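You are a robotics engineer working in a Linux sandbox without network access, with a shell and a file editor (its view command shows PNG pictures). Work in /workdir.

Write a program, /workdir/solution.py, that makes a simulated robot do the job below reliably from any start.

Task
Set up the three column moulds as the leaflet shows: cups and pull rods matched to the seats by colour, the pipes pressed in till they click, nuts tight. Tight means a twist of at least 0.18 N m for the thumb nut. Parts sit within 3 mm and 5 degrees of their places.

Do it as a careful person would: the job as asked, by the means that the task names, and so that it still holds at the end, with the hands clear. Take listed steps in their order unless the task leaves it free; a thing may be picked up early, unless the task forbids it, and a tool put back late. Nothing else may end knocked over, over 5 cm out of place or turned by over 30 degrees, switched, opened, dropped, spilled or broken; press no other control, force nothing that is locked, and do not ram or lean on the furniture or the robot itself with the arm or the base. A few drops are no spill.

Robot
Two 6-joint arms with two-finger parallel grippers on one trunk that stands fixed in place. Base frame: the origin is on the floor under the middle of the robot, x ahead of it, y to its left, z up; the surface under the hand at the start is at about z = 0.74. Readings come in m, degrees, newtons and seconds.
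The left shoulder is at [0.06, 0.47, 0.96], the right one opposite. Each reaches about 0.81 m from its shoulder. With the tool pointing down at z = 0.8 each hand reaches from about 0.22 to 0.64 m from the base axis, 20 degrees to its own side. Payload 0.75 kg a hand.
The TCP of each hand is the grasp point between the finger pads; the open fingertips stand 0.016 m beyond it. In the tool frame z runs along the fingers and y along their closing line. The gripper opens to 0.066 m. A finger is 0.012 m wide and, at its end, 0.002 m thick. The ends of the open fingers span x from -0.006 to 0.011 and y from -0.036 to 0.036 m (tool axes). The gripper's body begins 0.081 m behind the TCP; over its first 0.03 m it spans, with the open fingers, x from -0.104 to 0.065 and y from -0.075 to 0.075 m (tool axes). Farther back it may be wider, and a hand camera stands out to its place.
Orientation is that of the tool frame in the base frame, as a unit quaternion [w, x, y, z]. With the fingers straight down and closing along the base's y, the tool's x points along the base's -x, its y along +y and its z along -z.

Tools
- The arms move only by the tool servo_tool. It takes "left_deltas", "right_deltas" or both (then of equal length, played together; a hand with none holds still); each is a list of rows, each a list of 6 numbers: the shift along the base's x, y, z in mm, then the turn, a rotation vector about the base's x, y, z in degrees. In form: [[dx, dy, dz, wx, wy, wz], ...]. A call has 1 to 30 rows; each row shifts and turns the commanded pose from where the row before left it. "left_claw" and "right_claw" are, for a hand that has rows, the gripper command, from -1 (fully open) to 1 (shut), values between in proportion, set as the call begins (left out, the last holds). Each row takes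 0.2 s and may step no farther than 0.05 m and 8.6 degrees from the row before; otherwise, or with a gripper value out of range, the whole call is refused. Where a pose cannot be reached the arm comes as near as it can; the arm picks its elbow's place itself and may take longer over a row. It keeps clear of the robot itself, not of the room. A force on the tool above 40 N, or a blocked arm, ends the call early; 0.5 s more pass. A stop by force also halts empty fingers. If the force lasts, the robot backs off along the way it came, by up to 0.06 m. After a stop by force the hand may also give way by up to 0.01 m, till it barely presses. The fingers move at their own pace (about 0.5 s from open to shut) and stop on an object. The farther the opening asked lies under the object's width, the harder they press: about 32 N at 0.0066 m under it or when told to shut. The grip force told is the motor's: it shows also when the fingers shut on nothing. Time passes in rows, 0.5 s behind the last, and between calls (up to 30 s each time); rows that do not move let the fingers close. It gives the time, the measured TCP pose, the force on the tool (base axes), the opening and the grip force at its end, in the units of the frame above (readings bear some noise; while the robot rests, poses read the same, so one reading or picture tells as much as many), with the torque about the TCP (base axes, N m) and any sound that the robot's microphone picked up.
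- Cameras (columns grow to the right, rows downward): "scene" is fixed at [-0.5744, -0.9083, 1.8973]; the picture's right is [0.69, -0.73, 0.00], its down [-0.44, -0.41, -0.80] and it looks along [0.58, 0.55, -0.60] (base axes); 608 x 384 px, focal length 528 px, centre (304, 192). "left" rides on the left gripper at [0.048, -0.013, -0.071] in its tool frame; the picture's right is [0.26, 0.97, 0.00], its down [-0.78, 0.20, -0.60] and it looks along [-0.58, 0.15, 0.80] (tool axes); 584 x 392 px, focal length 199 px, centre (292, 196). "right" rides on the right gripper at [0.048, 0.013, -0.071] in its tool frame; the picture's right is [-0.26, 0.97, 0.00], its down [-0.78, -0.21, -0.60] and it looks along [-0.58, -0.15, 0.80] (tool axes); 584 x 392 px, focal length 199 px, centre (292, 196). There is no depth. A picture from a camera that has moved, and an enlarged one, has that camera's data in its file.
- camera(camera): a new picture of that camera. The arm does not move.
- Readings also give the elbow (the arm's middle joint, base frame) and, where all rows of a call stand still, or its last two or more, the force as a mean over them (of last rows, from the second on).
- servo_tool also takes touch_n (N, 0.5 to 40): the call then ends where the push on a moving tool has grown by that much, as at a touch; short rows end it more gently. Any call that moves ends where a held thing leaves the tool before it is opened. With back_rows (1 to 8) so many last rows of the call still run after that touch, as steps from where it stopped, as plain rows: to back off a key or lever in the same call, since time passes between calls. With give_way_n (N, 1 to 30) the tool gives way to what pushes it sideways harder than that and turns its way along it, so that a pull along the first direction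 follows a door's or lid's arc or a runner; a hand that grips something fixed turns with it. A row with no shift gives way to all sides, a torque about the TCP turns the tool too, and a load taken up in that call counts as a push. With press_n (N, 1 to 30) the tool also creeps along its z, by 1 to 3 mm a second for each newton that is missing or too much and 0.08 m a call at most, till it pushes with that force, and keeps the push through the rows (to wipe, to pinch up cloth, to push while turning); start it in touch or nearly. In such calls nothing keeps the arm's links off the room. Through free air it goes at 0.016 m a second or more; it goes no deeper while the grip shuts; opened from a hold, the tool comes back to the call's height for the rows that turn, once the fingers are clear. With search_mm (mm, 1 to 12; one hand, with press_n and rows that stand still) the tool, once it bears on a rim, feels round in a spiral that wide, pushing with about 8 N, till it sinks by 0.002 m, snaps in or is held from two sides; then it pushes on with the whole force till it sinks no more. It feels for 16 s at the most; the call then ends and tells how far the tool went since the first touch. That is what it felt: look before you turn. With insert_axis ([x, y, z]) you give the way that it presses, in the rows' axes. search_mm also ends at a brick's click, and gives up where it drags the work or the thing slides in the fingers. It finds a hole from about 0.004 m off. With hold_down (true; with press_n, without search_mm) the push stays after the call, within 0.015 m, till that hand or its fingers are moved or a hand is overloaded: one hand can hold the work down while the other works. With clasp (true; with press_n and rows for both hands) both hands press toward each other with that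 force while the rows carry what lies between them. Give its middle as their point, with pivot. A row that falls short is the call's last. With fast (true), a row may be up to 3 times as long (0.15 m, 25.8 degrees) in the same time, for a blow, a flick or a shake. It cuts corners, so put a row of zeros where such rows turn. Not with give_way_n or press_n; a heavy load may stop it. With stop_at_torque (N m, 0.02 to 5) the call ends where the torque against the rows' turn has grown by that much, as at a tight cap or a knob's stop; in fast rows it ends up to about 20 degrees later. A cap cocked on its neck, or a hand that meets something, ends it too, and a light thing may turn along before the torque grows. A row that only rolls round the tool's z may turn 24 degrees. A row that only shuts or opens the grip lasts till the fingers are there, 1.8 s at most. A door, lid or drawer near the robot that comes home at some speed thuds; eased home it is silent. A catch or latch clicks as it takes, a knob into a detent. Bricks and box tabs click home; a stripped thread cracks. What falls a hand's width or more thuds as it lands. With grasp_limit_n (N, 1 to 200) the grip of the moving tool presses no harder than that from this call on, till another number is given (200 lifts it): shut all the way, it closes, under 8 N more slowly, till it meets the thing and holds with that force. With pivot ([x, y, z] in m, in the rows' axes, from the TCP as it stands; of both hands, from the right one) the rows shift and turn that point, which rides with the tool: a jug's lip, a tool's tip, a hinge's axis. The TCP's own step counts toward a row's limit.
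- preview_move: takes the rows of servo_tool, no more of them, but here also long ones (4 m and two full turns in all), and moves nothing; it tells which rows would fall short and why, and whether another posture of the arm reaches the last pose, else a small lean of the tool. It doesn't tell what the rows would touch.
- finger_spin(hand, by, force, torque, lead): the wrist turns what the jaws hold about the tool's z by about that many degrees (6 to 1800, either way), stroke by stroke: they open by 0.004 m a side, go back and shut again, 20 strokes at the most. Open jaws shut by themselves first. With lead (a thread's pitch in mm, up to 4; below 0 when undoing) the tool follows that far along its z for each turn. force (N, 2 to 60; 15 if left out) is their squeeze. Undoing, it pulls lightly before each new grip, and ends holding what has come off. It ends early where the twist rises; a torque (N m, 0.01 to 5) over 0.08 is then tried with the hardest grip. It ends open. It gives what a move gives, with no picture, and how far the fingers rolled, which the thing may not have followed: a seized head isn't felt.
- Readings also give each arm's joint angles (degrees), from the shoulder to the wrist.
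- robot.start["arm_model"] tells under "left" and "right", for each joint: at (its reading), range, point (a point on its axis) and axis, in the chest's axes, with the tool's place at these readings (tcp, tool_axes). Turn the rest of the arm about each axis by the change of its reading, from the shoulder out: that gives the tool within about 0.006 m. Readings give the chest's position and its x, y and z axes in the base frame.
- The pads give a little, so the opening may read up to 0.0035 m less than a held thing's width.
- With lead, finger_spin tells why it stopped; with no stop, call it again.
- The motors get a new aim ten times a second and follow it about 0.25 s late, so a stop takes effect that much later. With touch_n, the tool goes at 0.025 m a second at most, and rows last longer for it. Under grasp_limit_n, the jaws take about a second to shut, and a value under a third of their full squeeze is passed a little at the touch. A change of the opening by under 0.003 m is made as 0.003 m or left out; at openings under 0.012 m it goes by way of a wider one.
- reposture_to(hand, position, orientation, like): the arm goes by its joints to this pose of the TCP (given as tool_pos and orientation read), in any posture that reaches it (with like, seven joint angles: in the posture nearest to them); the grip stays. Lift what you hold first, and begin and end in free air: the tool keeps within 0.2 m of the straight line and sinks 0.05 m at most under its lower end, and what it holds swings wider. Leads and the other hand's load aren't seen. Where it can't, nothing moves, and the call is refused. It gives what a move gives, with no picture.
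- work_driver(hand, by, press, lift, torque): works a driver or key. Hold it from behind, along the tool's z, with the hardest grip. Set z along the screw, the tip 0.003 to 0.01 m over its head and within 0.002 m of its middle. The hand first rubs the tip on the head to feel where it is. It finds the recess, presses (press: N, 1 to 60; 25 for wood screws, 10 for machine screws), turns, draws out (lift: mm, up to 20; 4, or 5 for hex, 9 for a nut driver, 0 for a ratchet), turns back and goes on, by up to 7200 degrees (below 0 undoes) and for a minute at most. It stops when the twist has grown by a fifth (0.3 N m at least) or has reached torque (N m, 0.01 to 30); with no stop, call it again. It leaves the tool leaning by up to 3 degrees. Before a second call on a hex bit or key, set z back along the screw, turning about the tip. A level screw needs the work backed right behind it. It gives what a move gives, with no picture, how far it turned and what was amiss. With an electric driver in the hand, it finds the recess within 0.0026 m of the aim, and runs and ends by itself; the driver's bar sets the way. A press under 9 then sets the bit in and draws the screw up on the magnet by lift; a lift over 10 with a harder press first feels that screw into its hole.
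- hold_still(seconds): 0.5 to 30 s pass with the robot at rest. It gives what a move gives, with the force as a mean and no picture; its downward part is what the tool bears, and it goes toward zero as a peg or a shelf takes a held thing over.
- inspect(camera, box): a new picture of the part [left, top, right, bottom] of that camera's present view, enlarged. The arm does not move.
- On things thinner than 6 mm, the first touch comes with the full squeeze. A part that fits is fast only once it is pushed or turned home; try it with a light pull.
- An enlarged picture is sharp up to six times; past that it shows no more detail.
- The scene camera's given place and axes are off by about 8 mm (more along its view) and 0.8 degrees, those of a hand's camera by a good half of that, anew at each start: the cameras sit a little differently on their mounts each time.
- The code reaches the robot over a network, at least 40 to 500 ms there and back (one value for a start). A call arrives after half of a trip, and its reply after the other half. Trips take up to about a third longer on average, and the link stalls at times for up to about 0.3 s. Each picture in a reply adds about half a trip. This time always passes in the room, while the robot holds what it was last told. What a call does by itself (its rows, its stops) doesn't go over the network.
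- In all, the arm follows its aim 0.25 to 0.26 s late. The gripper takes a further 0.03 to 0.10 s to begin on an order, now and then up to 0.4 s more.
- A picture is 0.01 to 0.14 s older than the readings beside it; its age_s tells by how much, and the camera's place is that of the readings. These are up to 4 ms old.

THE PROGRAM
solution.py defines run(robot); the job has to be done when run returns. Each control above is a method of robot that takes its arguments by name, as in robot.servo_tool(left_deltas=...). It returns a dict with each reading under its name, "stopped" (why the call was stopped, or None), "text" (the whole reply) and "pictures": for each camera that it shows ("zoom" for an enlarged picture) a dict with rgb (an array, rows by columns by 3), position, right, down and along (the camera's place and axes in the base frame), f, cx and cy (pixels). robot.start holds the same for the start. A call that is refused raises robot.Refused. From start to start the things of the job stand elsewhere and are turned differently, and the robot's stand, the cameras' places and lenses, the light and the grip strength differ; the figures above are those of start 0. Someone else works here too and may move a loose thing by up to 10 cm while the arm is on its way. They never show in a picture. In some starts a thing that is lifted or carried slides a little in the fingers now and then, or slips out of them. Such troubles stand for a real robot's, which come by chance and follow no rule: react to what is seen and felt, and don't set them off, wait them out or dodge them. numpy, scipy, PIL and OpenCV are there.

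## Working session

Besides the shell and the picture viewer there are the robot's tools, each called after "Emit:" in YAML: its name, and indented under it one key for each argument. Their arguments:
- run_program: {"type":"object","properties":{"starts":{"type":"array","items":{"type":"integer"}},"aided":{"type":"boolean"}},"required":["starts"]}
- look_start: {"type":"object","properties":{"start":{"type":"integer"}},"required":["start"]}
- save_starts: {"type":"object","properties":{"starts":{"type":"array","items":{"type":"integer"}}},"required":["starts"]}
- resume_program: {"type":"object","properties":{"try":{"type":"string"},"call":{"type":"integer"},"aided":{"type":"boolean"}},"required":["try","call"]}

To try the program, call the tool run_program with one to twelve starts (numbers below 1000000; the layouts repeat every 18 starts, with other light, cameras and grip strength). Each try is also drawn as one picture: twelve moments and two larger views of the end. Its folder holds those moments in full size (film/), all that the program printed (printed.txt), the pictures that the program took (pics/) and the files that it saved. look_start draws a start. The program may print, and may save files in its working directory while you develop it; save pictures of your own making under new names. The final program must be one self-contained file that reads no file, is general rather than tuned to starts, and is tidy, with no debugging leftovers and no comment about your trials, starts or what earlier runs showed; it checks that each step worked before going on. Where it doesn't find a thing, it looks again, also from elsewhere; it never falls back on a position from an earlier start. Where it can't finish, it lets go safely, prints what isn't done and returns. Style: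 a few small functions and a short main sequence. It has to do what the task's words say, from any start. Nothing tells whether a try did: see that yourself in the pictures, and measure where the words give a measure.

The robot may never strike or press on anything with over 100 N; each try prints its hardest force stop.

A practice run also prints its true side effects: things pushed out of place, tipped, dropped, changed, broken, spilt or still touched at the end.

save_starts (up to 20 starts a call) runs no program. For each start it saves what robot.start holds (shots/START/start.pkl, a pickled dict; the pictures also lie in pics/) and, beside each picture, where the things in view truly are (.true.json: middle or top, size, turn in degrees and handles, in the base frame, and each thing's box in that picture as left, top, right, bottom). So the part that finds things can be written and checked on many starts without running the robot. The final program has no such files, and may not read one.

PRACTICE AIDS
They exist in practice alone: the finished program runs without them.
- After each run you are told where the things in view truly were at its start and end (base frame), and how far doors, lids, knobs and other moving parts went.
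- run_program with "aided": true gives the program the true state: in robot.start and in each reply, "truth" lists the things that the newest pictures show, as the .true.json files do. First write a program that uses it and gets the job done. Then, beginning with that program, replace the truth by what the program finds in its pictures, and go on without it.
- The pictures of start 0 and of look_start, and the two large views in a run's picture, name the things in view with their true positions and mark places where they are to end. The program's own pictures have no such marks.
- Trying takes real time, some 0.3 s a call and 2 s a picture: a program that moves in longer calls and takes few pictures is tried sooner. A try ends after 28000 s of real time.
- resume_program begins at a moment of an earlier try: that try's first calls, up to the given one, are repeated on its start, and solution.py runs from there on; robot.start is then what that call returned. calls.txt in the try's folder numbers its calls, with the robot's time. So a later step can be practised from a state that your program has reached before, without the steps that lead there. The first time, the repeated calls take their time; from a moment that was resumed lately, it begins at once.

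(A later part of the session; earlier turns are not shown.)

```bash
cd /workdir; cat src/c_vision.py
```

```text
# ---------------------------------------------------------------- vision

SWELL = .3
SEEN, FOUND = .35, .47


def sample(image, pixels):
    return cv2.remap(image, pixels.astype(np.float32), None, cv2.INTER_LINEAR)


class View:
    """A picture, with the frame of the camera that took it and the things that it may show."""

    def __init__(self, picture, camera, things):
        self.camera, self.things = camera, things
        self.f, self.centre = picture["f"], np.array([picture["cx"], picture["cy"]]) - .5
        self.size = np.array(picture["rgb"].shape[1::-1])
        self.rgb = cv2.GaussianBlur(picture["rgb"].astype(np.float32), (0, 0), .6)
        r, g, b = np.moveaxis(np.log(self.rgb + 10), 2, 0)
        self.tone = np.dstack([(r + g + b) / 3, r - g, g - b])
        self.gradients = {}

    def project(self, points):
        return points[..., :2] / np.maximum(points[..., 2:], 5 * MM) * self.f + self.centre

    def normals(self, T, points, tangents):
        along = self.project(apply(T, points + 1e-5 * tangents)) - self.project(apply(T, points))
        return along[:, ::-1] * [-1, 1] / (norm(along, axis=1)[:, None] + 1e-12)

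    def shows(self, points):
        pixels = self.project(points)
        return (points[..., Z] > 20 * MM) & ((pixels > 5) & (pixels < self.size - 6)).all(-1)

    def gradient(self, blur):
        if blur not in self.gradients:
            tone = cv2.GaussianBlur(self.tone, (0, 0), blur) * (2.5 * blur)
            self.gradients[blur] = np.gradient(tone, axis=1), np.gradient(tone, axis=0)
        return self.gradients[blur]

    def scene(self, without):
        back = inv(self.camera.pose())
        return [(thing, back @ thing.pose()) for thing in self.things if thing.known and thing is not without]

    def cast(self, scene, rays):
        """For each ray, the length, material and upward slope of what it meets in the scene."""
        depth, material, slope = np.full(len(rays), FAR), np.zeros(len(rays), int), np.zeros(len(rays))
        units, up = rays / norm(rays, axis=1)[:, None], self.camera.pose()[Z, :3]
        for thing, T in scene:
            for solid in thing.solids:
                centre = apply(T, solid.centre)
                gap = centre @ centre - solid.radius ** 2
                near = np.flatnonzero(units @ centre > (np.sqrt(gap) if gap > 0 else -FAR))
                if len(near):
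                    with np.errstate(all="ignore"):
                        t, normal = solid.cast(inv(T)[:3, 3], rays[near] @ T[:3, :3])
                    first = t < depth[near]
                    hit = near[first]
                    depth[hit], material[hit] = t[first], solid.material
                    slope[hit] = normal[first] * (up @ T[:3, Z]) * (solid.material != FINGER)
        return depth, material, slope

    def showing(self, materials):
        """A mask of the pixels where one of these materials is expected."""
        u, v = np.meshgrid(*((np.arange(2, size, 4) - centre) / self.f for size, centre in zip(self.size, self.centre)))
        material = self.cast(self.scene(None), np.c_[u.ravel(), v.ravel(), np.ones(u.size)])[1]
        mask = np.isin(material, materials).astype(np.float32).reshape(u.shape)
        return cv2.resize(mask, self.size.tolist())[..., None]


def agreement(gradients, pixels, normals, contrast):
    """For each set of pixels, how well the picture's edges there agree with the expected ones."""
    steps = sum(np.einsum("mnk,nk->mn", sample(gradient, pixels), contrast * normal[:, None])
                for gradient, normal in zip(gradients, normals.T))
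    return np.tanh(1.5 * steps).mean(1)


class Outline:
    """Points on the edges of a thing at pose T that a view shows, or would show if nothing were in the way."""

    def __init__(self, view, thing, T, alone=False):
        self.view, self.T, eye = view, T, inv(T)[:3, 3]
        step = max(.7 * MM, 4 * norm(eye) / view.f)
        edges = [edge for solid in thing.solids if solid.material != UNKNOWN for edge in solid.edges(eye, step)]
        local, tangents = (np.concatenate(column) for column in zip(*edges))
        shown = view.shows(apply(T, local)) | alone
        local, tangents = local[shown], tangents[shown]
        points, normals = apply(T, local), view.normals(T, local, tangents)
        aside = np.c_[normals, 0 * normals[:, 0]] * .15 * MM
        hits = view.cast([(thing, T)] + ([] if alone else view.scene(thing)), np.r_[points - aside, points + aside])
        depth, material, slope = (hit.reshape(2, -1) for hit in hits)
        contrast = CONTRAST[material[1]] - CONTRAST[material[0]]
        contrast[:, 0] += .35 * (material[0] == material[1]) * (slope[1] - slope[0])
        keep = ((depth.max(0) > 1 - MM / points[:, Z]) & (norm(contrast, axis=1) > .15)
                & (material != UNKNOWN).all(0))
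        self.local, self.tangents, self.normals = local[keep], tangents[keep], normals[keep]
        points, contrast = points[keep], contrast[keep]
        self.outward = np.clip(20 * (depth[1] - depth[0]), -1, 1)[keep]
        self.count, self.pixels = len(points), view.project(points)
        self.contrast = contrast / (contrast ** 2).sum(1)[:, None]
        self.scale = view.f / points[:, Z]
        J = (T[:2, :3] - (points[:, :2] / points[:, 2:])[..., None] * T[Z, :3]) * self.scale[:, None, None]
        self.J = np.concatenate([J, np.cross(self.local[:, None], J)], 2)

    def width(self, root):
        """How many pixels it moves under motions of this spread."""
        return np.sqrt(((self.J @ root) ** 2).sum((1, 2)).mean())

    def score(self, guesses, root, step):
        """How well the picture shows it after each of the motions `root @ guess`, which lie `step` apart."""
        blur = 2 ** np.clip(np.round(np.log2(self.width(root) * step / 4)), 0, 3)
        some = slice(None, None, self.count // 120 + 1)
        moves = guesses @ (self.J[some].reshape(-1, 6) @ root).T
        pixels = self.pixels[some] + moves.reshape(len(guesses), -1, 2)
        return agreement(self.view.gradient(blur), pixels, self.normals[some], self.contrast[some])

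    def match(self, reach):
        """For each point, how many pixels off the nearest fitting edge lies, and how well it fits."""
        offsets, along = np.arange(-reach - 2, reach + 2.01, .5), self.normals[:, None, ::-1] * [-1, 1]
        line = self.pixels[:, None] + offsets[:, None] * self.normals[:, None]
        rgb, tone = (sum(sample(image, np.clip(line + k * along, 0, self.view.size - 1)) for k in (-1, 0, 1)) / 3
                     for image in (self.view.rgb, self.view.tone))
        steep, offsets = norm(rgb[:, 3:-1] - rgb[:, 1:-3], axis=2), offsets[3:-3]
        before, here, after = steep[:, :-2], steep[:, 1:-1], steep[:, 2:]
        likeness = ((tone[:, 6:] - tone[:, :-6]) * self.contrast[:, None]).sum(2)
        weight = np.clip(2 * likeness, 0, 1) * (here >= before) * (here > after)
        offsets = offsets + np.clip((before - after) / np.minimum(before - 2 * here + after, -1e-6), -1, 1) / 4
        best = np.arange(self.count), (weight * np.exp(-(offsets / reach) ** 2)).argmax(1)
        return offsets[best], weight[best]


class Fit:
    """The pose of a thing in one or two views. Its quality is the share of the outline that was found."""

    def __init__(self, views, thing, within=None):
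        self.thing, self.quality = thing, 0.0
        outlines = [Outline(view, thing, inv(view.camera.pose()) @ thing.pose()) for view in views]
        self.outlines = [outline for outline in outlines if outline.count >= 12]
        self.count = sum(outline.count for outline in self.outlines)
        if not self.count:
            return
        starts = [inv(outline.T) for outline in self.outlines]
        self.J = np.concatenate([thing.jacobian(outline.view.camera) for outline in self.outlines])
        self.before = self.J @ Frame.cov @ self.J.T + block_diag(*[spread(.15, .1)] * len(starts))
        prior, self.change = np.linalg.inv(self.before), np.zeros(len(self.J))
        area = self.before if within is None else np.linalg.inv(prior + np.linalg.inv(within))
        for share, reach in ((1, 0), (1 / 16, 0), (0, 3), (0, 2), (0, 1.5)):
            if min(outline.count for outline in self.outlines) < 6:
                return
            steps, found = (self.search(area * share), 0) if share else self.solve(reach, prior)
            poses = [outline.T @ from_twist(step) for outline, step in zip(self.outlines, steps.reshape(-1, 6))]
            self.change = np.concatenate([to_twist(start @ T) for start, T in zip(starts, poses)])
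            if reach != 1.5 and steps.any():
                self.outlines = [Outline(outline.view, thing, T) for outline, T in zip(self.outlines, poses)]
        self.quality = found

    def search(self, cov, swarm=400):
        """The best small motion within the covariance, by a swarm of guesses that closes in."""
        root, n = np.linalg.cholesky(cov), len(cov)
        pairs = list(zip(self.outlines, root.reshape(-1, 6, n)))
        width = max(outline.width(rows) for outline, rows in pairs)
        guesses, step = np.r_[np.zeros((1, n)), RNG.normal(size=(2 * swarm, n)) * 1.2], 1.0
        while width * step > 1:
            score = np.average([outline.score(guesses, rows, step) for outline, rows in pairs], 0,
                               [min(outline.count, 75) for outline in self.outlines])
            best, step = guesses[np.argsort(.002 * (guesses ** 2).sum(1) - score)[:swarm // 20]], step * .6
            jumps = RNG.normal(size=(swarm, n)) * RNG.uniform(.2, .9, (swarm, 1)) * step
            guesses = np.r_[best, np.repeat(best, 20, 0) + jumps]
        return root @ guesses[0]

    def solve(self, reach, prior):
        """Robust least squares on the nearest edges. Each view may show the outline a little too wide or narrow."""
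        n, columns = len(prior), []
        for outline in self.outlines:
            noise = np.hypot(1, .3 * MM * outline.scale)
            offsets, weights = outline.match(reach * np.round(np.median(noise)))
            columns.append((np.einsum("nk,nkj->nj", outline.normals, outline.J) / noise[:, None],
                            (outline.outward / noise)[:, None], offsets / noise, weights,
                            np.full(outline.count, min(2, 150 / outline.count))))
        moves, swells, *rest = zip(*columns)
        J, (offsets, weights, worth) = np.c_[block_diag(*moves), block_diag(*swells)], map(np.concatenate, rest)
        prior, change = block_diag(prior, np.eye(n // 6) / SWELL ** 2), np.r_[self.change, np.zeros(n // 6)]
        step = np.zeros(len(prior))
        for _ in range(5):
            w = weights * worth / (1 + ((offsets - J @ step) * 2.5 / reach) ** 2) ** 2
            cov = np.linalg.inv(J.T @ (J * w[:, None]) + prior)
            step = cov @ (J.T @ (w * offsets) - prior @ change)
        self.after = cov[:n, :n]
        self.swell = step[n:]
        return step[:n], np.average(weights * (abs(offsets - J @ step) < .8), weights=worth)

    def accept(self):
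        Frame.observe(self.J, self.change, self.before, self.after)

    def pose(self):
        return self.thing.pose() @ from_twist(self.change[:6])

    def coverage(self):
        """The share of the thing's outline that nothing hides in the first view."""
        outline = self.outlines[0]
        return outline.count / Outline(outline.view, self.thing, outline.T, alone=True).count

    def merit(self):
        """The quality, less where something black or white shows colour inside its outline."""
        material = self.thing.solids[0].material
        if not self.quality or CONTRAST[material, 1:].any():
            return self.quality
        outline, view = self.outlines[0], self.outlines[0].view
        ends = outline.pixels[RNG.integers(outline.count, size=(2, 400))]
        pixels = ends[0] + RNG.uniform(size=(400, 1)) * (ends[1] - ends[0])
        rays = np.c_[(pixels - view.centre) / view.f, np.ones(400)]
        inside = view.cast([(self.thing, outline.T)] + view.scene(self.thing), rays)[1] == material
        coloured = norm(sample(view.tone, pixels[None])[0][inside, 1:], axis=1) > .17
        return self.quality * min(1, 1.15 - 1.15 * coloured.sum() / max(1, inside.sum())) ** 2


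def track(views, thing):
    """Fits a known thing to these views, with more leeway if it seems to have moved, and takes the fit in."""
    fit = Fit(views, thing)
    for mm in (3, 10):
        if fit.count > 25 and fit.quality < .55:
            before = Frame.cov.copy()
            thing.stir(mm)
            wider = Fit(views, thing)
            if wider.quality > max(fit.quality + .15, FOUND):
                fit = wider
            else:
                Frame.cov = before
    if fit.quality > SEEN:
        fit.accept()
    return fit


def scan(view, mask, thing, rest, yaws, cell=.08):
    """Tries a thing in this resting pose all over the table. Gives the best scores with their poses."""
    back, step, found = inv(view.camera.pose()), (3.2 if len(yaws) == 1 else 7) * MM, []
    ticks = np.arange(-cell / 2, cell / 2, step) + step / 2
    offsets = np.array(box(ticks, ticks, [0]))
    for centre in box(np.arange(.26, .72, cell), np.arange(-.52, .56, cell), [0]):
        middle = apply(back, centre + rest[:3, 3])
        if view.shows(middle + offsets @ back[:3, :3].T).any():
            outline = Outline(view, thing, back @ pose(centre) @ rest, alone=True)
            some = slice(None, None, outline.count // 70 + 1)
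            blur = 2 ** np.clip(np.round(np.log2(.5 * step * view.f / middle[Z])), 0, 3)
            gradients = [gradient * mask for gradient in view.gradient(blur)]
            for yaw in yaws:
                T = pose(centre) @ turn(Z, yaw) @ rest
                pixels = view.project(apply(back @ T, outline.local[some]) + (offsets @ back[:3, :3].T)[:, None])
                normals = view.normals(back @ T, outline.local[some], outline.tangents[some])
                scores = agreement(gradients, pixels, normals, outline.contrast[some])
                found.append((scores.max(), pose(offsets[scores.argmax()]) @ T))
    return sorted(found, key=lambda option: -option[0])
```

```bash
cd /workdir; cat src/d_arm.py src/e_plan.py
```

```text
# ---------------------------------------------------------------- arms

UPPER_ARM, FOREARM, HAND, FULL_OPENING = 0.30594, 0.3, 0.1997, 0.066
SHOULDERS = dict(left=np.array([.06, .47, .96]), right=np.array([.06, -.47, .96]))
JOINTS = ((Z, 0), (Y, 0), (Y, UPPER_ARM), (Z, FOREARM), (Y, 0), (Z, 0))
SAG = np.array([0, -.8, -.45, 0, -.25, 0]) * DEG
PLAY = np.array([.2, .7, .25, 0, 0, 0]) * DEG
STILL = [0.0] * 6
STIFFNESS = np.array([80, 240, 250, 25, 50, 15])


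def links(q):
    return [shift(z=length) @ turn(axis, angle) for (axis, length), angle in zip(JOINTS, q)]


def forward(side, q):
    return np.linalg.multi_dot([pose(SHOULDERS[side]), *links(q), shift(z=HAND)])


def inverse(side, T):
    x, y, z = T[:3, 3] - HAND * T[:3, Z] - SHOULDERS[side]
    elbow = np.arccos(np.clip((x * x + y * y + z * z - UPPER_ARM ** 2 - FOREARM ** 2) / (2 * UPPER_ARM * FOREARM), -1, 1))
    swing = np.arctan2(y, x)
    lift = np.arctan2(np.hypot(x, y), z) - np.arctan2(FOREARM * np.sin(elbow), UPPER_ARM + FOREARM * np.cos(elbow))
    W = (turn(Z, swing) @ turn(Y, lift + elbow)).T @ T
    return np.array([swing, lift, elbow, np.arctan2(W[Y, Z], W[X, Z]), np.arccos(np.clip(W[Z, Z], -1, 1)),
                     np.arctan2(W[Z, Y], -W[Z, X])])


def read_pose(reply, side):
    return pose(reply[side + "_tool_pos"], Rotation.from_quat(np.roll(reply[side + "_orientation"], -1)).as_matrix())


def camera_pose(picture):
    axes = np.c_[picture["right"], picture["down"], picture["along"]]
    return pose(picture["position"], Rotation.from_matrix(axes).as_matrix())


class Linkage:
    """The chain of frames from the shoulder to the tool, its camera and its fingers."""

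    def __init__(self, start, side):
        self.side, self.opening = side, None
        self.chain = [Frame(None, pose(SHOULDERS[side]), spread(6, .7))]
        for (axis, _), deg in zip(JOINTS, (1, 1, 1, 2, 2, 2)):
            self.chain.append(Frame(self.chain[-1], np.eye(4), spread(.3, np.where(np.arange(3) == axis, deg, .05))))
        self.tool = Frame(self.chain[-1], shift(z=HAND), spread(.5, .12))
        mount = inv(read_pose(start, side)) @ camera_pose(start["pictures"][side])
        self.camera = Frame(self.tool, mount, spread((3, 3, 6), .6))
        self.fingers = Frame(self.tool, np.eye(4), spread(.4, .4))
        self.fingers.known, self.fingers.kind = True, "fingers"
        self.q = inverse(side, read_pose(start, side))
        self.sense(read_pose(start, side), start[side + "_opening"])

    def sense(self, T, opening):
        """Takes in a read pose. The tool's small unmodelled error fades with the way gone."""
        q = inverse(self.side, T)
        keep = np.exp(-norm(q - self.q) / (25 * DEG))
        self.tool.loosen(spread(.5, .12) * (1 - keep ** 2), keep)
        self.tool.fix, self.q = from_twist(to_twist(self.tool.fix) * keep), q
        for frame, link in zip(self.chain[1:], links(q)):
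            frame.nominal = link
        if self.opening is None or abs(opening - self.opening) > .15 * MM:
            self.opening, self.fingers.solids = opening, hand_shape(opening)

    def true_pose(self, q):
        nominal = [self.chain[0].nominal, *links(q), self.tool.nominal]
        return np.linalg.multi_dot([T @ frame.fix for T, frame in zip(nominal, self.chain + [self.tool])])

    def joints(self, T, rounds=3):
        """The joint readings at which the tool truly is at T."""
        aim = T
        for _ in range(rounds):
            q = inverse(self.side, aim)
            aim = T @ inv(self.true_pose(q)) @ forward(self.side, q)
        return inverse(self.side, aim)


class Arm(Linkage):
    """Moves by joint angles, with each joint's command led by the friction it has to overcome."""

    def __init__(self, robot, side):
        super().__init__(robot.start, side)
        self.robot, self.held, self.reply, self.heard = robot, None, robot.start, ""
        self.command = self.q + SAG
        self.lens = {key: robot.start["pictures"][side][key] for key in ("f", "cx", "cy")}

    def rows_to(self, command):
        start, self.command = self.command, command
        for n in range(1, 200):
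            poses = [forward(self.side, q) for q in np.linspace(start, command, n + 1)]
            rows = np.array([np.r_[(B - A)[:3, 3] / MM, to_twist(B @ inv(A))[3:] / DEG] for A, B in zip(poses, poses[1:])])
            if norm(rows[:, :3], axis=1).max() < 40 and norm(rows[:, 3:], axis=1).max() < 8:
                break
        return rows.tolist()

    def send(self, rows, opening=None):
        claw = {} if opening is None else {self.side + "_claw": float(1 - 2 * opening / FULL_OPENING)}
        for i in range(0, len(rows), 30):
            self.reply = self.robot.servo_tool(**{self.side + "_deltas": rows[i:i + 30]}, **claw)
            self.sense(read_pose(self.reply, self.side), self.reply[self.side + "_opening"])
            self.heard += str(self.reply.get("heard") or "")
            if self.reply["stopped"]:
                self.command = self.q + SAG
                raise Trouble(f"the {self.side} arm was stopped: {self.reply['stopped']}")

    def follow(self, path, opening=None, wait=0, gently=True, touching=False):
        """Goes through joint readings. In free air the command's offset is learnt from the end pose."""
        rows, q, slack = [STILL] * wait, self.q, np.clip(self.command - self.q - SAG, -PLAY, PLAY)
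        for goal in path:
            q, slack = goal, np.clip(slack + 5 * (goal - q), -PLAY, PLAY)
            rows += self.rows_to(q + SAG + slack)
        while gently and norm(rows[-1][:3]) + 3 * norm(rows[-1][3:]) > .12:
            rows += np.outer((.45, .55), rows.pop()).tolist()
        self.send(rows, opening)
        if not touching:
            self.command += (.6 if gently else 1) * (self.q + SAG + slack - self.command)

    def line(self, start, end, step):
        """Joint readings along a straight line between two true poses of the tool."""
        twist = to_twist(inv(start) @ end)
        n = int(max(norm(twist[:3]) / step, norm(twist[3:]) / (6 * DEG))) + 1
        return [self.joints(start @ from_twist(twist * (k + 1) / n)) for k in range(n)]

    def slide(self, T, step=8 * MM, **options):
        self.follow(self.line(self.tool.pose(), T, step), **options)

    def rise(self, z, step=8 * MM, **options):
        self.slide(shift(z=z) @ self.tool.pose(), step, **options)

    def rates(self, point):
        """How a point of the tool moves with each joint."""
        places = np.array([apply(self.true_pose(self.q + step), point) for step in np.eye(7, 6) * 1e-6])
        return (places[:6] - places[6]).T * 1e6

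    def settle(self, T, point, across, height, tries=7):
        """Corrects the pose until this point of the tool is where it belongs. The wrist does the fine work."""
        for _ in range(tries):
            miss = apply(self.tool.pose(), point) - apply(T, point)
            twisted = norm(to_twist(inv(T) @ self.tool.pose())[3:])
            if norm(miss[:2]) > 3 * MM or abs(miss[Z]) > height or twisted > 1.5 * DEG:
                self.follow([self.joints(T)])
            elif norm(miss[:2]) > across:
                self.follow([self.q - np.r_[0, 0, 0, np.linalg.solve(self.rates(point)[:2, 3:5], .85 * miss[:2]), 0]])
            else:
                break

    def push(self, q, point, force):
        """Sends the joints so far past q that this point of the tool presses straight down."""
        goal = q + SAG - force * self.rates(point)[Z] / STIFFNESS
        rows = [row for command in np.linspace(self.command, goal, 4)[1:] for row in self.rows_to(command)]
        self.send(rows + [STILL] * 2)

    def twist(self):
        """The torque about the tool's own axis."""
        return self.reply[self.side + "_torque"] @ self.tool.pose()[:3, Z]

    def grip(self, opening):
        self.send([STILL] * 3, opening)

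    def photograph(self, points=None):
        """A picture from the hand's camera, enlarged to just show these points."""
        size = 2 * np.array([self.lens["cx"], self.lens["cy"]])
        zoom = 1
        if points is not None:
            x, y, z = apply(inv(self.camera.pose()), points).T
            pixels = np.clip(size / 2 + self.lens["f"] * np.c_[x, y] / np.maximum(z, MM)[:, None], 0, size)
            zoom = np.clip((size / (1.25 * np.ptp(pixels, axis=0) + 12)).min(), 1, 6)
        if zoom < 1.2:
            picture = self.robot.camera(camera=self.side)["pictures"][self.side]
        else:
            half = size / 2 / zoom
            centre = np.clip((pixels.min(0) + pixels.max(0)) / 2, half, size - half)
            area = np.r_[centre - half, centre + half].round().astype(int).tolist()
            picture = self.robot.inspect(camera=self.side, box=area)["pictures"]["zoom"]
        self.sense(camera_pose(picture) @ inv(self.camera.nominal), self.opening)
        return picture


# ---------------------------------------------------------------- parts and planning

# For each kind: the width between the fingers and the height at which their pads take it.
GRIPS = dict(cup=(51.2, 18), pipe=(44, 108), brace=(58, 9), nut=(26.6, 15), rod=(15, 168), collar=(56, 27))
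PAD = np.array([3, 0, 9]) * MM
LOWEST = np.array([-100, -80, 18, -150, 22, -170]) * DEG
HIGHEST = np.array([120, 78, 150, 150, 121, 170]) * DEG


class Part(Frame):
    def __init__(self, kind, colour):
        super().__init__(None, np.eye(4), spread(0, 0))
        self.kind, self.colour, self.solids = kind, colour, shape(kind, colour)
        self.name = f"{colour} {kind}" if colour in SEAT_X else kind
        self.known, self.home, self.place = False, None, None
        self.width, self.grip_height = np.array(GRIPS.get(kind, (0, 0))) * MM
        self.cloud = np.concatenate([points for solid in self.solids
                                     for points, _ in solid.edges(np.array([1., 0, 0]), 15 * MM)])
        self.height = self.cloud[:, Z].max()

    def middle(self):
        return apply(self.pose(), np.array([0, 0, self.height / 2]))

    def points(self):
        return apply(self.pose(), self.cloud)

    def rests(self):
        """The ways in which it may stand or lie on the table, each with the headings to try."""
        round_trip = 180 if self.kind in ("brace", "pipe") else 360
        if self.kind in ("base", "brace"):
            return [(shift(z=TABLE if self.kind == "base" else TRAY), np.arange(0, round_trip, 5) * DEG)]
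        rests = [(shift(z=TRAY), [0])]
        if self.kind in ("pipe", "rod", "cup"):
            T = turn(X, (93.6 if self.kind == "rod" else 90) * DEG) @ shift(z=-self.height / 2)
            rests.append((shift(z=TRAY - apply(T, self.cloud)[:, Z].min()) @ T, np.arange(0, round_trip, 9) * DEG))
        return rests

    def lay(self, T):
        """Assumes that it rests on the table somewhere near T. Gives the covariance of a close search."""
        lift, slant = dict(base=(.3, .1), nut=(3, 10)).get(self.kind, (2.5, 1))
        level = shift(z=self.height / 2) @ pose(axes=T[:3, :3].T)
        self.put(None, T, about(level, spread((50, 50, lift), (slant, slant, 20))))
        return about(level, spread((5, 5, 99), (99, 99, 15 if self.kind == "nut" else 4)))

    def jolt(self, mm, deg):
        """Allows for its having slid and swung between the pads of the tool that holds it."""
        pads = inv(self.pose()) @ self.parent.pose() @ pose(PAD)
        self.loosen(about(pads, spread((mm, mm / 5, mm), (deg / 3, deg, deg / 3))))

    def gape(self):
        return min(FULL_OPENING, self.width + 18 * MM)

    def spins(self):
        """The turns about its axis that leave it the same to the fingers."""
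        first, step = dict(brace=(0, 180), nut=(22.5, 45)).get(self.kind, (0, 15))
        return np.arange(first, 360, step) * DEG

    def grips(self):
        """Poses of the tool on the part, with the lean of each."""
        leans = np.array([0, 12, 24, 36, 48, 60, 72, -12, -24, -36, -48, -60, -72]) * DEG
        offsets = np.array([0, -18, 18, -36, 36, -54, 54, -72, 72] if self.kind == "brace" else [0]) * MM
        return [(lean, shift(x, 0, self.grip_height) @ turn(Y, np.pi - lean) @ pose(-PAD))
                for lean in leans for x in offsets]


def hand_balls(opening):
    """The hand as balls (x, y, z, radius) in the tool frame."""
    d = np.linspace(0, 96, 13)
    xs = (-1.4 - .33 * d, 3.5 - .05 * d, np.minimum(8.3 + .21 * d + 14 * (d > 35), 32))
    ys = (opening / MM / 2 + .09 * d, opening / MM / 2 + 2.2 + .41 * d)
    fingers = [np.c_[x, side * y, 16 - d, 0 * d] for x in xs for y in ys for side in (-1, 1)]
    blocks = ((box((-20, 0, 20), np.linspace(-63, 63, 8), (-93, -118)), 13),
              (box(np.linspace(-92, 53, 9), (-15, 15), (-93, -122)), 13),
              (box([48], (-15, 0, 15), [-76]), 12), (box([0], [0], (-150, -175, -200)), 45))
    return np.concatenate(fingers + [np.c_[centres, np.full(len(centres), r)] for centres, r in blocks]) * MM


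def strain(q):
    """How awkward a posture is: stretched, near the wrist's singularity or twisted."""
    if (q < LOWEST).any() or (q > HIGHEST).any():
        return np.inf
    _, _, elbow, twist, bend, roll = q / DEG
    return (max(0, 40 - elbow) / 15) ** 2 + (max(0, 40 - bend) / 15) ** 2 + (twist / 60) ** 2 + (roll / 300) ** 2


class Room:
    """What the hands have to keep clear of."""

    def __init__(self, parts, without=None):
        self.solids = [(solid, inv(part.pose()), apply(part.pose(), solid.centre)) for part in parts
                       if part.known and part is not without for solid in part.solids
                       if part.kind != "base" or solid.material < RINGS]
        self.back = parts[0].middle()[X] + .15 if parts[0].known else .62

    def clearance(self, arm, T, q, balls):
        elbow = apply(pose(SHOULDERS[arm.side]) @ turn(Z, q[0]) @ turn(Y, q[1]), np.array([0, 0, UPPER_ARM]))
        points = np.r_[apply(T, balls[:, :3]), np.linspace(T[:3, 3] - HAND * T[:3, Z], elbow, 8)]
        radii = np.r_[balls[:, 3], np.full(8, .04)]
        behind = self.back + .25 * (points[:, Z] - TABLE) - points[:, X] + np.maximum(0, abs(points[:, Y]) - .25)
        gap = min(.04, (points[:, Z] - radii).min() - TRAY + 8 * MM, (behind - radii).min())
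        low, high = (points - radii[:, None]).min(0), (points + radii[:, None]).max(0)
        for solid, back, centre in self.solids:
            if norm(centre - np.clip(centre, low, high)) - solid.radius < gap:
                gap = min(gap, (solid.distance(apply(back, points)) - radii).min())
        return gap

    def best_spin(self, arm, place, spins, grip, opening, rise, limit=np.inf):
        """The cost and the spin of the best way to hold this grip at a place and up to `rise` above."""
        options, balls = [], hand_balls(opening)
        for spin in spins:
            poses = [shift(z=z) @ place @ turn(Z, spin) @ grip for z in (0, rise / 2, rise)]
            rough = inverse(arm.side, poses[0])
            if abs(poses[0][Z, Y]) < .15 and ((rough > LOWEST - .3) & (rough < HIGHEST + .2)).all():
                qs = [arm.joints(T, 1) for T in poses]
                options.append((max(map(strain, qs)), spin, poses, qs))
        best = (limit, None)
        for cost, spin, poses, qs in sorted(options, key=lambda option: option[0]):
            if cost < best[0]:
                gap = min(self.clearance(arm, T, q, balls) for T, q in zip(poses, qs))
                best = min(best, (cost + (max(0, 12 - gap / MM) / 4) ** 2 if gap > -2 * MM else np.inf, spin),
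                           key=lambda option: option[0])
        return best

    def path(self, arm, goal, balls):
        """Joint readings that lead to the goal: straight, or up, across and down, or by a point drawn at random."""
        def gap(q):
            return self.clearance(arm, arm.true_pose(q), q, balls)

        def moved(q, way):
            T = pose(way) @ forward(arm.side, q)
            wrist = T[:3, 3] - HAND * T[:3, Z] - SHOULDERS[arm.side]
            T[:2, 3] -= wrist[:2] * max(0, 1 - np.sqrt(max(.01, .596 ** 2 - wrist[Z] ** 2)) / norm(wrist[:2]))
            return np.clip(inverse(arm.side, T), LOWEST, HIGHEST)

        def ways():
            heights = np.array([forward(arm.side, q)[Z, 3] for q in (arm.q, goal)])
            yield [goal]
            for rises in heights.max() + np.arange(0, .25, .03)[:, None] - heights:
                yield [moved(q, (0, 0, z)) for q, z in zip((arm.q, goal), rises)] + [goal]
            for _ in range(60):
                first, last = (moved(q, RNG.uniform((-.02, -.02, 0), (.01, .02, .12))) for q in (arm.q, goal))
                yield [first, moved(first + RNG.uniform() * (last - first), RNG.uniform((-.2, -.05, -.03), (0, .05, .15))), last, goal]

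        best, enough = (-np.inf, None), min(.025, gap(arm.q) - 3 * MM, gap(goal) - 3 * MM)
        for count, path in enumerate(ways()):
            least = np.inf
            for a, b in zip([arm.q] + path, path):
                for q in np.linspace(a, b, int(abs(b - a).max() / (3 * DEG)) + 2)[1:]:
                    least = min(least, gap(q)) if least > best[0] else least
            best = max(best, (least, path), key=lambda option: option[0])
            if best[0] >= min(enough, .025 if count < 9 else .015):
                break
        return best[1]
```

```bash
cd /workdir; cat src/f_job.py
```

```text
# ---------------------------------------------------------------- looking

SEEN, FOUND = .35, .47


def note(*words):
    pass


def spot(view, part, lying):
    """Looks all over a view for a part whose place is not known, and takes it in if it is there."""
    others = [thing.middle() for thing in view.things if isinstance(thing, Part) and thing.known and not thing.parent]
    best, last = (FOUND, None, None), part.pose()
    for (rest, yaws), trust in zip(part.rests(), (1, .82)[:1 + lying]):
        tried = []
        for score, T in scan(view, part, rest, yaws, (3.2 if len(yaws) == 1 else 7) * MM) if best[0] < .6 else ():
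            if score < .14 or len(tried) == 6 or best[0] > .65:
                break
            if all(abs(T - other)[:3, 3].max() > .015 or abs(T - other).max() > .5 for other in tried):
                tried.append(T)
                for _ in range(3):
                    fit = Fit(view, part, part.lay(T))
                    merit = trust * fit.merit() * fit.coverage()
                    if merit < .25 or any(norm(apply(fit.pose(), [0, 0, part.height / 2]) - c) < .022 for c in others):
                        break
                    best = max(best, (merit, T, fit), key=lambda option: option[0])
                    way = fit.pose() @ inv(rest)
                    T = shift(*apply(way, [0, 0, rest[Z, 3]])[:2]) @ turn(Z, heading(way)) @ rest
    merit, T, fit = best
    part.lay(T if fit else last)
    if fit:
        fit.accept()
        part.known = True
        note("found", part.name, merit, part.middle() / MM, tilt(part.pose()) / DEG)


def stations():
    """Places to look at the table from: the side, the tool's pose and the corners of what it shows."""
    for x, z, depth, ys in ((.31, 1.14, .39, (-.12, -.32, .08, .26)), (.3, 1.02, .24, (-.04, -.22, -.4, .06, .22, .38)),
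                            (.43, 1.02, .24, (-.1, -.25, -.42, .1, .25, .4))):
        for y in ys:
            corners = box((x - .045, x - .045 + depth), (y - .17, y + .17), [TRAY]) + [(x + depth - .1, y, .9)]
            yield "left" if y > 0 else "right", shift(x, y, z) @ turn(Y, np.pi - 16 * DEG), np.array(corners)


class Bench:
    """The two arms and the parts, and the ways to see and to handle them."""

    def __init__(self, robot):
        self.arms = [Arm(robot, side) for side in SHOULDERS]
        self.base, self.brace = Part("base", "wood"), Part("brace", "wood")
        self.cups, self.rods = ({colour: Part(kind, colour) for colour in SEAT_X} for kind in ("cup", "rod"))
        self.pipes, self.collars, self.nuts = ([Part(kind, colour) for _ in range(n)] for kind, colour, n in
                                               (("pipe", "white", 3), ("collar", "black", 3), ("nut", "black", 2)))
        self.parts = [self.base, self.brace, *self.cups.values(), *self.collars, *self.pipes, *self.rods.values(), *self.nuts]
        self.columns, self.away = {}, set(self.arms)
        for arm in self.arms:
            self.look(arm, picture=robot.start["pictures"][arm.side])

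    def other(self, arm):
        return self.arms[arm is self.arms[0]]

    def seat(self, x, z):
        """A place on the base's row of seats, as a function that follows the base."""
        return lambda: self.base.pose() @ shift(x * MM, ROW_Y * MM, z * MM)

    def look(self, arm, first=(), points=None, picture=None):
        """Takes a picture and fits the known parts to it: these first, then, in a wide view, those near."""
        view = View(picture or arm.photograph(points), arm.camera, self.parts + [each.fingers for each in self.arms])
        centre = first[0].middle() if first else arm.tool.pose()[:3, 3]
        near = sorted((part for part in self.parts if part.known), key=lambda part: norm(part.middle() - centre))
        view.fits = {}
        for thing in ([] if arm.held else [arm.fingers]) + [self.base, *first] + near[:7 if points is None else 0]:
            if thing.known and thing not in view.fits:
                fit = view.fits[thing] = Fit(view, thing)
                if fit.quality > SEEN:
                    fit.accept()
        return view

    def watch(self, arm, parts, points):
        """Looks closely from the working hand and from the other one. Tells how well each part was seen."""
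        self.base.loosen(spread((.3, .3, 0), (0, 0, .1)))
        views = [self.look(eye, parts, points) for eye in (arm, self.other(arm))]
        return {part: max(view.fits[part].quality for view in views) for part in (self.base, *parts)}

    def search(self):
        """Looks from one station after another until every part is known, first where it or its like was seen."""
        tour, fresh = list(stations()), not any(part.known for part in self.parts)
        for count in range(len(tour) + 1):
            lost = [part for part in self.parts if not part.known]
            if not lost:
                return
            if not tour:
                raise Trouble("cannot find: " + ", ".join(part.name for part in lost))
            hints = [part.middle() for part in lost[:1] + self.parts if part.kind == lost[0].kind and part.middle()[Z] > TABLE]
            if hints and (count >= 4 or not fresh):
                tour.sort(key=lambda station: norm(station[2].mean(0) - hints[0]))
            side, T, corners = tour.pop(0)
            arm = self.arms[side == "right"]
            self.travel(arm, T, FULL_OPENING)
            view, missed = self.look(arm, self.parts, corners), set()
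            for part in lost:
                if part.name not in missed and "base" not in missed:
                    spot(view, part, count >= 4 or part.home is not None or tilt(part.pose()) > 1)
                    missed |= set() if part.known else {part.name}

    # ------------------------------------------------------------ moving

    def park(self, arm):
        """Puts a hand where it is out of the way and sees the base from the side."""
        side = np.sign(SHOULDERS[arm.side][Y])
        x, y = np.clip(self.base.middle()[:2], (.47, -.12), (.56, .12)) if self.base.known else (.5, 0)
        T = shift(x - .21, y + .27 * side, 1.04) @ turn(Z, -50 * DEG * side) @ turn(Y, np.pi - 46 * DEG)
        arm.follow(self.way(arm, T), FULL_OPENING, gently=False)
        self.away.discard(arm)
        if self.base.known:
            self.look(arm)

    def way(self, arm, T):
        balls = hand_balls(FULL_OPENING)
        if arm.held:
            cloud = apply(inv(arm.tool.pose()), arm.held.points())
            balls = np.r_[balls, np.c_[cloud, np.zeros(len(cloud))]]
        return Room(self.parts + [self.other(arm).fingers], arm.held).path(arm, arm.joints(T), balls)

    def travel(self, arm, T, opening=None):
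        """Moves a hand through free air, after parking the other one."""
        if self.other(arm) in self.away:
            self.park(self.other(arm))
        self.away.add(arm)
        arm.follow(self.way(arm, T), opening, gently=False)
        if arm.held:
            self.check_grip(arm)
            arm.held.jolt(1, 3)

    @staticmethod
    def check_grip(arm):
        part = arm.held
        if abs(arm.opening - part.width + MM) > 4 * MM:
            part.attach(None, spread(0, 0))
            part.known, arm.held = False, None
            raise Trouble(f"the {part.name} is not in the fingers")

    def approach(self, arm, part, aim, opening):
        """Brings the open fingers round a part, to the tool pose `aim()`."""
        rise = part.points()[:, Z].max() - apply(aim(), PAD)[Z] + .017
        self.travel(arm, shift(z=rise + .02) @ aim(), opening)
        for again in (True, False):
            part.loosen(about(shift(z=part.grip_height), spread(1, .3)))
            fits = self.look(arm, [part]).fits
            gone = [thing for thing, fit in fits.items() if thing in self.parts and not thing.parent and
                    (fit.merit() < FOUND if thing is part else fit.count > 60 and fit.quality < .15)]
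            for thing in gone:
                thing.known = False
            if gone:
                raise Trouble(f"the {gone[0].name} is not where it was")
            if again:
                arm.slide(shift(z=rise) @ aim())
        arm.settle(shift(z=rise) @ aim(), PAD, 1.5 * MM, 6 * MM)
        arm.slide(shift(z=2 * MM) @ aim())
        arm.settle(aim(), PAD, 1.2 * MM, 1.5 * MM)

    def pick(self, arm, part, grip):
        self.approach(arm, part, lambda: part.pose() @ grip, part.gape())
        if tilt(part.pose()) < 4 * DEG and not part.parent:
            part.home = shift(*part.pose()[:3, 3]) @ turn(Z, heading(part.pose()))
        arm.grip(0)
        arm.held = part
        part.put(arm.tool, inv(grip), spread(0, 0))
        part.jolt(2, 2.5)
        self.check_grip(arm)
        arm.rise(.035, gently=False)
        self.look(arm, [part])
        note("in hand", part.name, to_twist(grip @ inv(arm.tool.pose()) @ part.pose()) / UNITS, arm.reply[arm.side + "_gripper_force"])

    def choose(self, part, source, target, entry, fussy):
        """The cost of the best way to take a part from one pose to another, with its arm and grip."""
        room, best = Room(self.parts, part), (40, None, None)
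        for lean, grip in part.grips():
            cost = fussy * (lean / (30 * DEG)) ** 2 + abs(grip[X, 3] + PAD[X]) * 20 * (part.kind == "brace")
            for arm in self.arms:
                if cost < best[0]:
                    there, spin = room.best_spin(arm, target, part.spins(), grip, part.width + 6 * MM, entry + .02, best[0] - cost)
                    if spin is not None:
                        here, spin = room.best_spin(arm, source, part.spins(), grip, part.gape(), .04, best[0] - cost - there)
                        if spin is not None:
                            best = (cost + here + there, arm, turn(Z, spin) @ grip)
        return best

    def free_places(self):
        """Where cups stood that are gone now, the nearest to the middle first."""
        taken = np.concatenate([part.points() for part in self.parts if part.known and not part.parent])
        homes = [cup.home for cup in self.cups.values() if cup.home is not None]
        return sorted((T for T in homes if norm(taken[:, :2] - T[:2, 3], axis=1).min() > .032), key=lambda T: abs(T[Y, 3]))

    def fetch(self, parts, target, entry, fussy):
        """Takes the handiest of these parts in a grip in which it can be put in, by way of a free place if need be."""
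        options = []
        for part in parts:
            ends = [np.eye(4)] + [shift(z=part.height) @ turn(X, np.pi)] * int(part.kind == "pipe" and tilt(part.pose()) > 1)
            for end in ends:
                options.append((*self.choose(part, part.pose() @ end, target, entry, fussy), part, end, None))
                for place in self.free_places()[:2] if options[-1][0] > 7 and part is not self.brace else ():
                    first, arm, grip = self.choose(part, part.pose() @ end, place, 0, .2)
                    options.append((first + self.choose(part, place, target, entry, fussy)[0] + 5, arm, grip, part, end, place))
        cost, arm, grip, part, end, place = min(options, key=lambda option: option[0])
        note("fetch", part.name, cost, arm and (arm.side, round(tilt(grip @ turn(Y, np.pi)) / DEG)), "relay" * (place is not None))
        if cost >= 40:
            raise Trouble(f"no arm can bring the {part.name} to its place")
        if end[Z, 3]:
            part.put(None, part.pose() @ end, spread(2, 1))
        self.pick(arm, part, grip)
        if place is None:
            return arm
        self.set_down(arm, place)
        return self.fetch([part], target, entry, fussy)

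    def bring(self, arm, place, rise):
        """Brings the held part over `place()`. Gives the tool's aim as a function of the part's pose."""
        part = arm.held

        def grip():
            return inv(part.pose()) @ arm.tool.pose()

        def aim(T):
            return place() @ T @ turn(Z, spin) @ grip()

        spins = part.spins() - part.spins()[0]
        spin = Room(self.parts, part).best_spin(arm, place(), spins, grip(), part.width + 6 * MM, rise + .015)[1]
        if spin is None:
            raise Trouble(f"the {part.name} cannot be brought to its place in this grip")
        self.travel(arm, aim(shift(z=rise + .025)))
        return aim

    def sight(self, arm, rim, guides):
        """Measures where the held part is against the rim that its foot has to meet."""
        part = arm.held
        foot = part.cloud[part.cloud[:, Z] < .03]
        for _ in range(3):
            self.check_grip(arm)
            seen = self.watch(arm, [*guides, part], np.r_[part.points(), apply(rim @ shift(z=-.02), foot)])
            if guides and max(seen[guide] for guide in (self.base, *guides)) < SEEN:
                self.base.known = False
                raise Trouble("the base is not where it was")
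            if seen[part] > FOUND:
                return
            part.jolt(5, 10)
        raise Trouble(f"the {part.name} cannot be made out in the fingers")

    def line_up(self, arm, place, aim, T, guides):
        """Holds the part at the pose T over its place, to half a millimetre."""
        arm.slide(aim(shift(z=2.5 * MM) @ T))
        arm.held.jolt(.3, 1)
        self.sight(arm, place() @ T, guides)
        arm.settle(aim(T), apply(inv(arm.tool.pose()), arm.held.pose()[:3, 3]), .5 * MM, 2.5 * MM)
        note("lined up", arm.held.name, to_twist(inv(place() @ T) @ arm.held.pose()) / UNITS)

    @staticmethod
    def lower(arm, place, z):
        """Moves the held part's foot straight to this height over its place. Tells how high it stays."""
        way = apply(place(), np.array([0, 0, z])) - arm.held.pose()[:3, 3]
        arm.slide(pose(way) @ arm.tool.pose(), 4 * MM, touching=True)
        note("lowered", arm.held.name, z * 1000, (inv(place()) @ arm.held.pose())[:3, 3] / MM)
        return (inv(place()) @ arm.held.pose())[Z, 3]

    def enter(self, arm, place, aim, entry, guides):
        """Gets the held part past the rim that it meets at `entry` over its place."""
        for _ in range(8):
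            self.line_up(arm, place, aim, shift(z=entry + 3.5 * MM), guides)
            if self.lower(arm, place, entry - 8 * MM) < entry - 2.5 * MM:
                return
        raise Trouble(f"the {arm.held.name} does not go in")

    def release(self, arm, place, parent, slack=0):
        """Lets go, lifts the hand clear and checks that the part stands at its place or within `slack` above."""
        part, arm.held = arm.held, None
        part.attach(parent, spread(2, 1.5))
        arm.grip(part.gape())
        arm.rise(part.points()[:, Z].max() - apply(arm.tool.pose(), PAD)[Z] + .03)
        seen = self.watch(arm, [part], part.points())[part]
        T = inv(place()) @ part.pose()
        note("released", part.name, seen, to_twist(T) / UNITS)
        if seen < SEEN:
            part.attach(None, spread(0, 0))
            part.known = False
        if seen < SEEN or tilt(T) > 6 * DEG or not -4 * MM < T[Z, 3] < slack + 3.5 * MM or parent and norm(T[:2, 3]) > 4 * MM:
            raise Trouble(f"the {part.name} does not stand at its place")
        part.stand(place() @ shift(z=T[Z, 3] * (slack > 0)))
        part.place = parent and place

    def set_down(self, arm, T):
        aim = self.bring(arm, lambda: T, 0)
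        self.sight(arm, T, [])
        arm.slide(aim(shift(z=6 * MM)))
        self.lower(arm, lambda: T, -3 * MM)
        self.release(arm, lambda: T, None)

    def tidy_up(self):
        """Empties the hands and finds whatever is not known."""
        for arm in self.away:
            if arm.held:
                self.check_grip(arm)
                part = arm.held
                homes = [part.home] if part.home is not None else self.free_places()
                arm.rise(max(.01, TABLE + .17 - part.points()[:, Z].min()))
                self.set_down(arm, homes[0] if homes else shift(*part.middle()[:2], TRAY))
                break
            if arm.opening < 5 * MM or arm.tool.pose()[Z, 3] < TABLE + .13:
                arm.grip(FULL_OPENING)
                arm.rise(.05)
        self.search()


UNITS = np.r_[[MM] * 3, [DEG] * 3]
```

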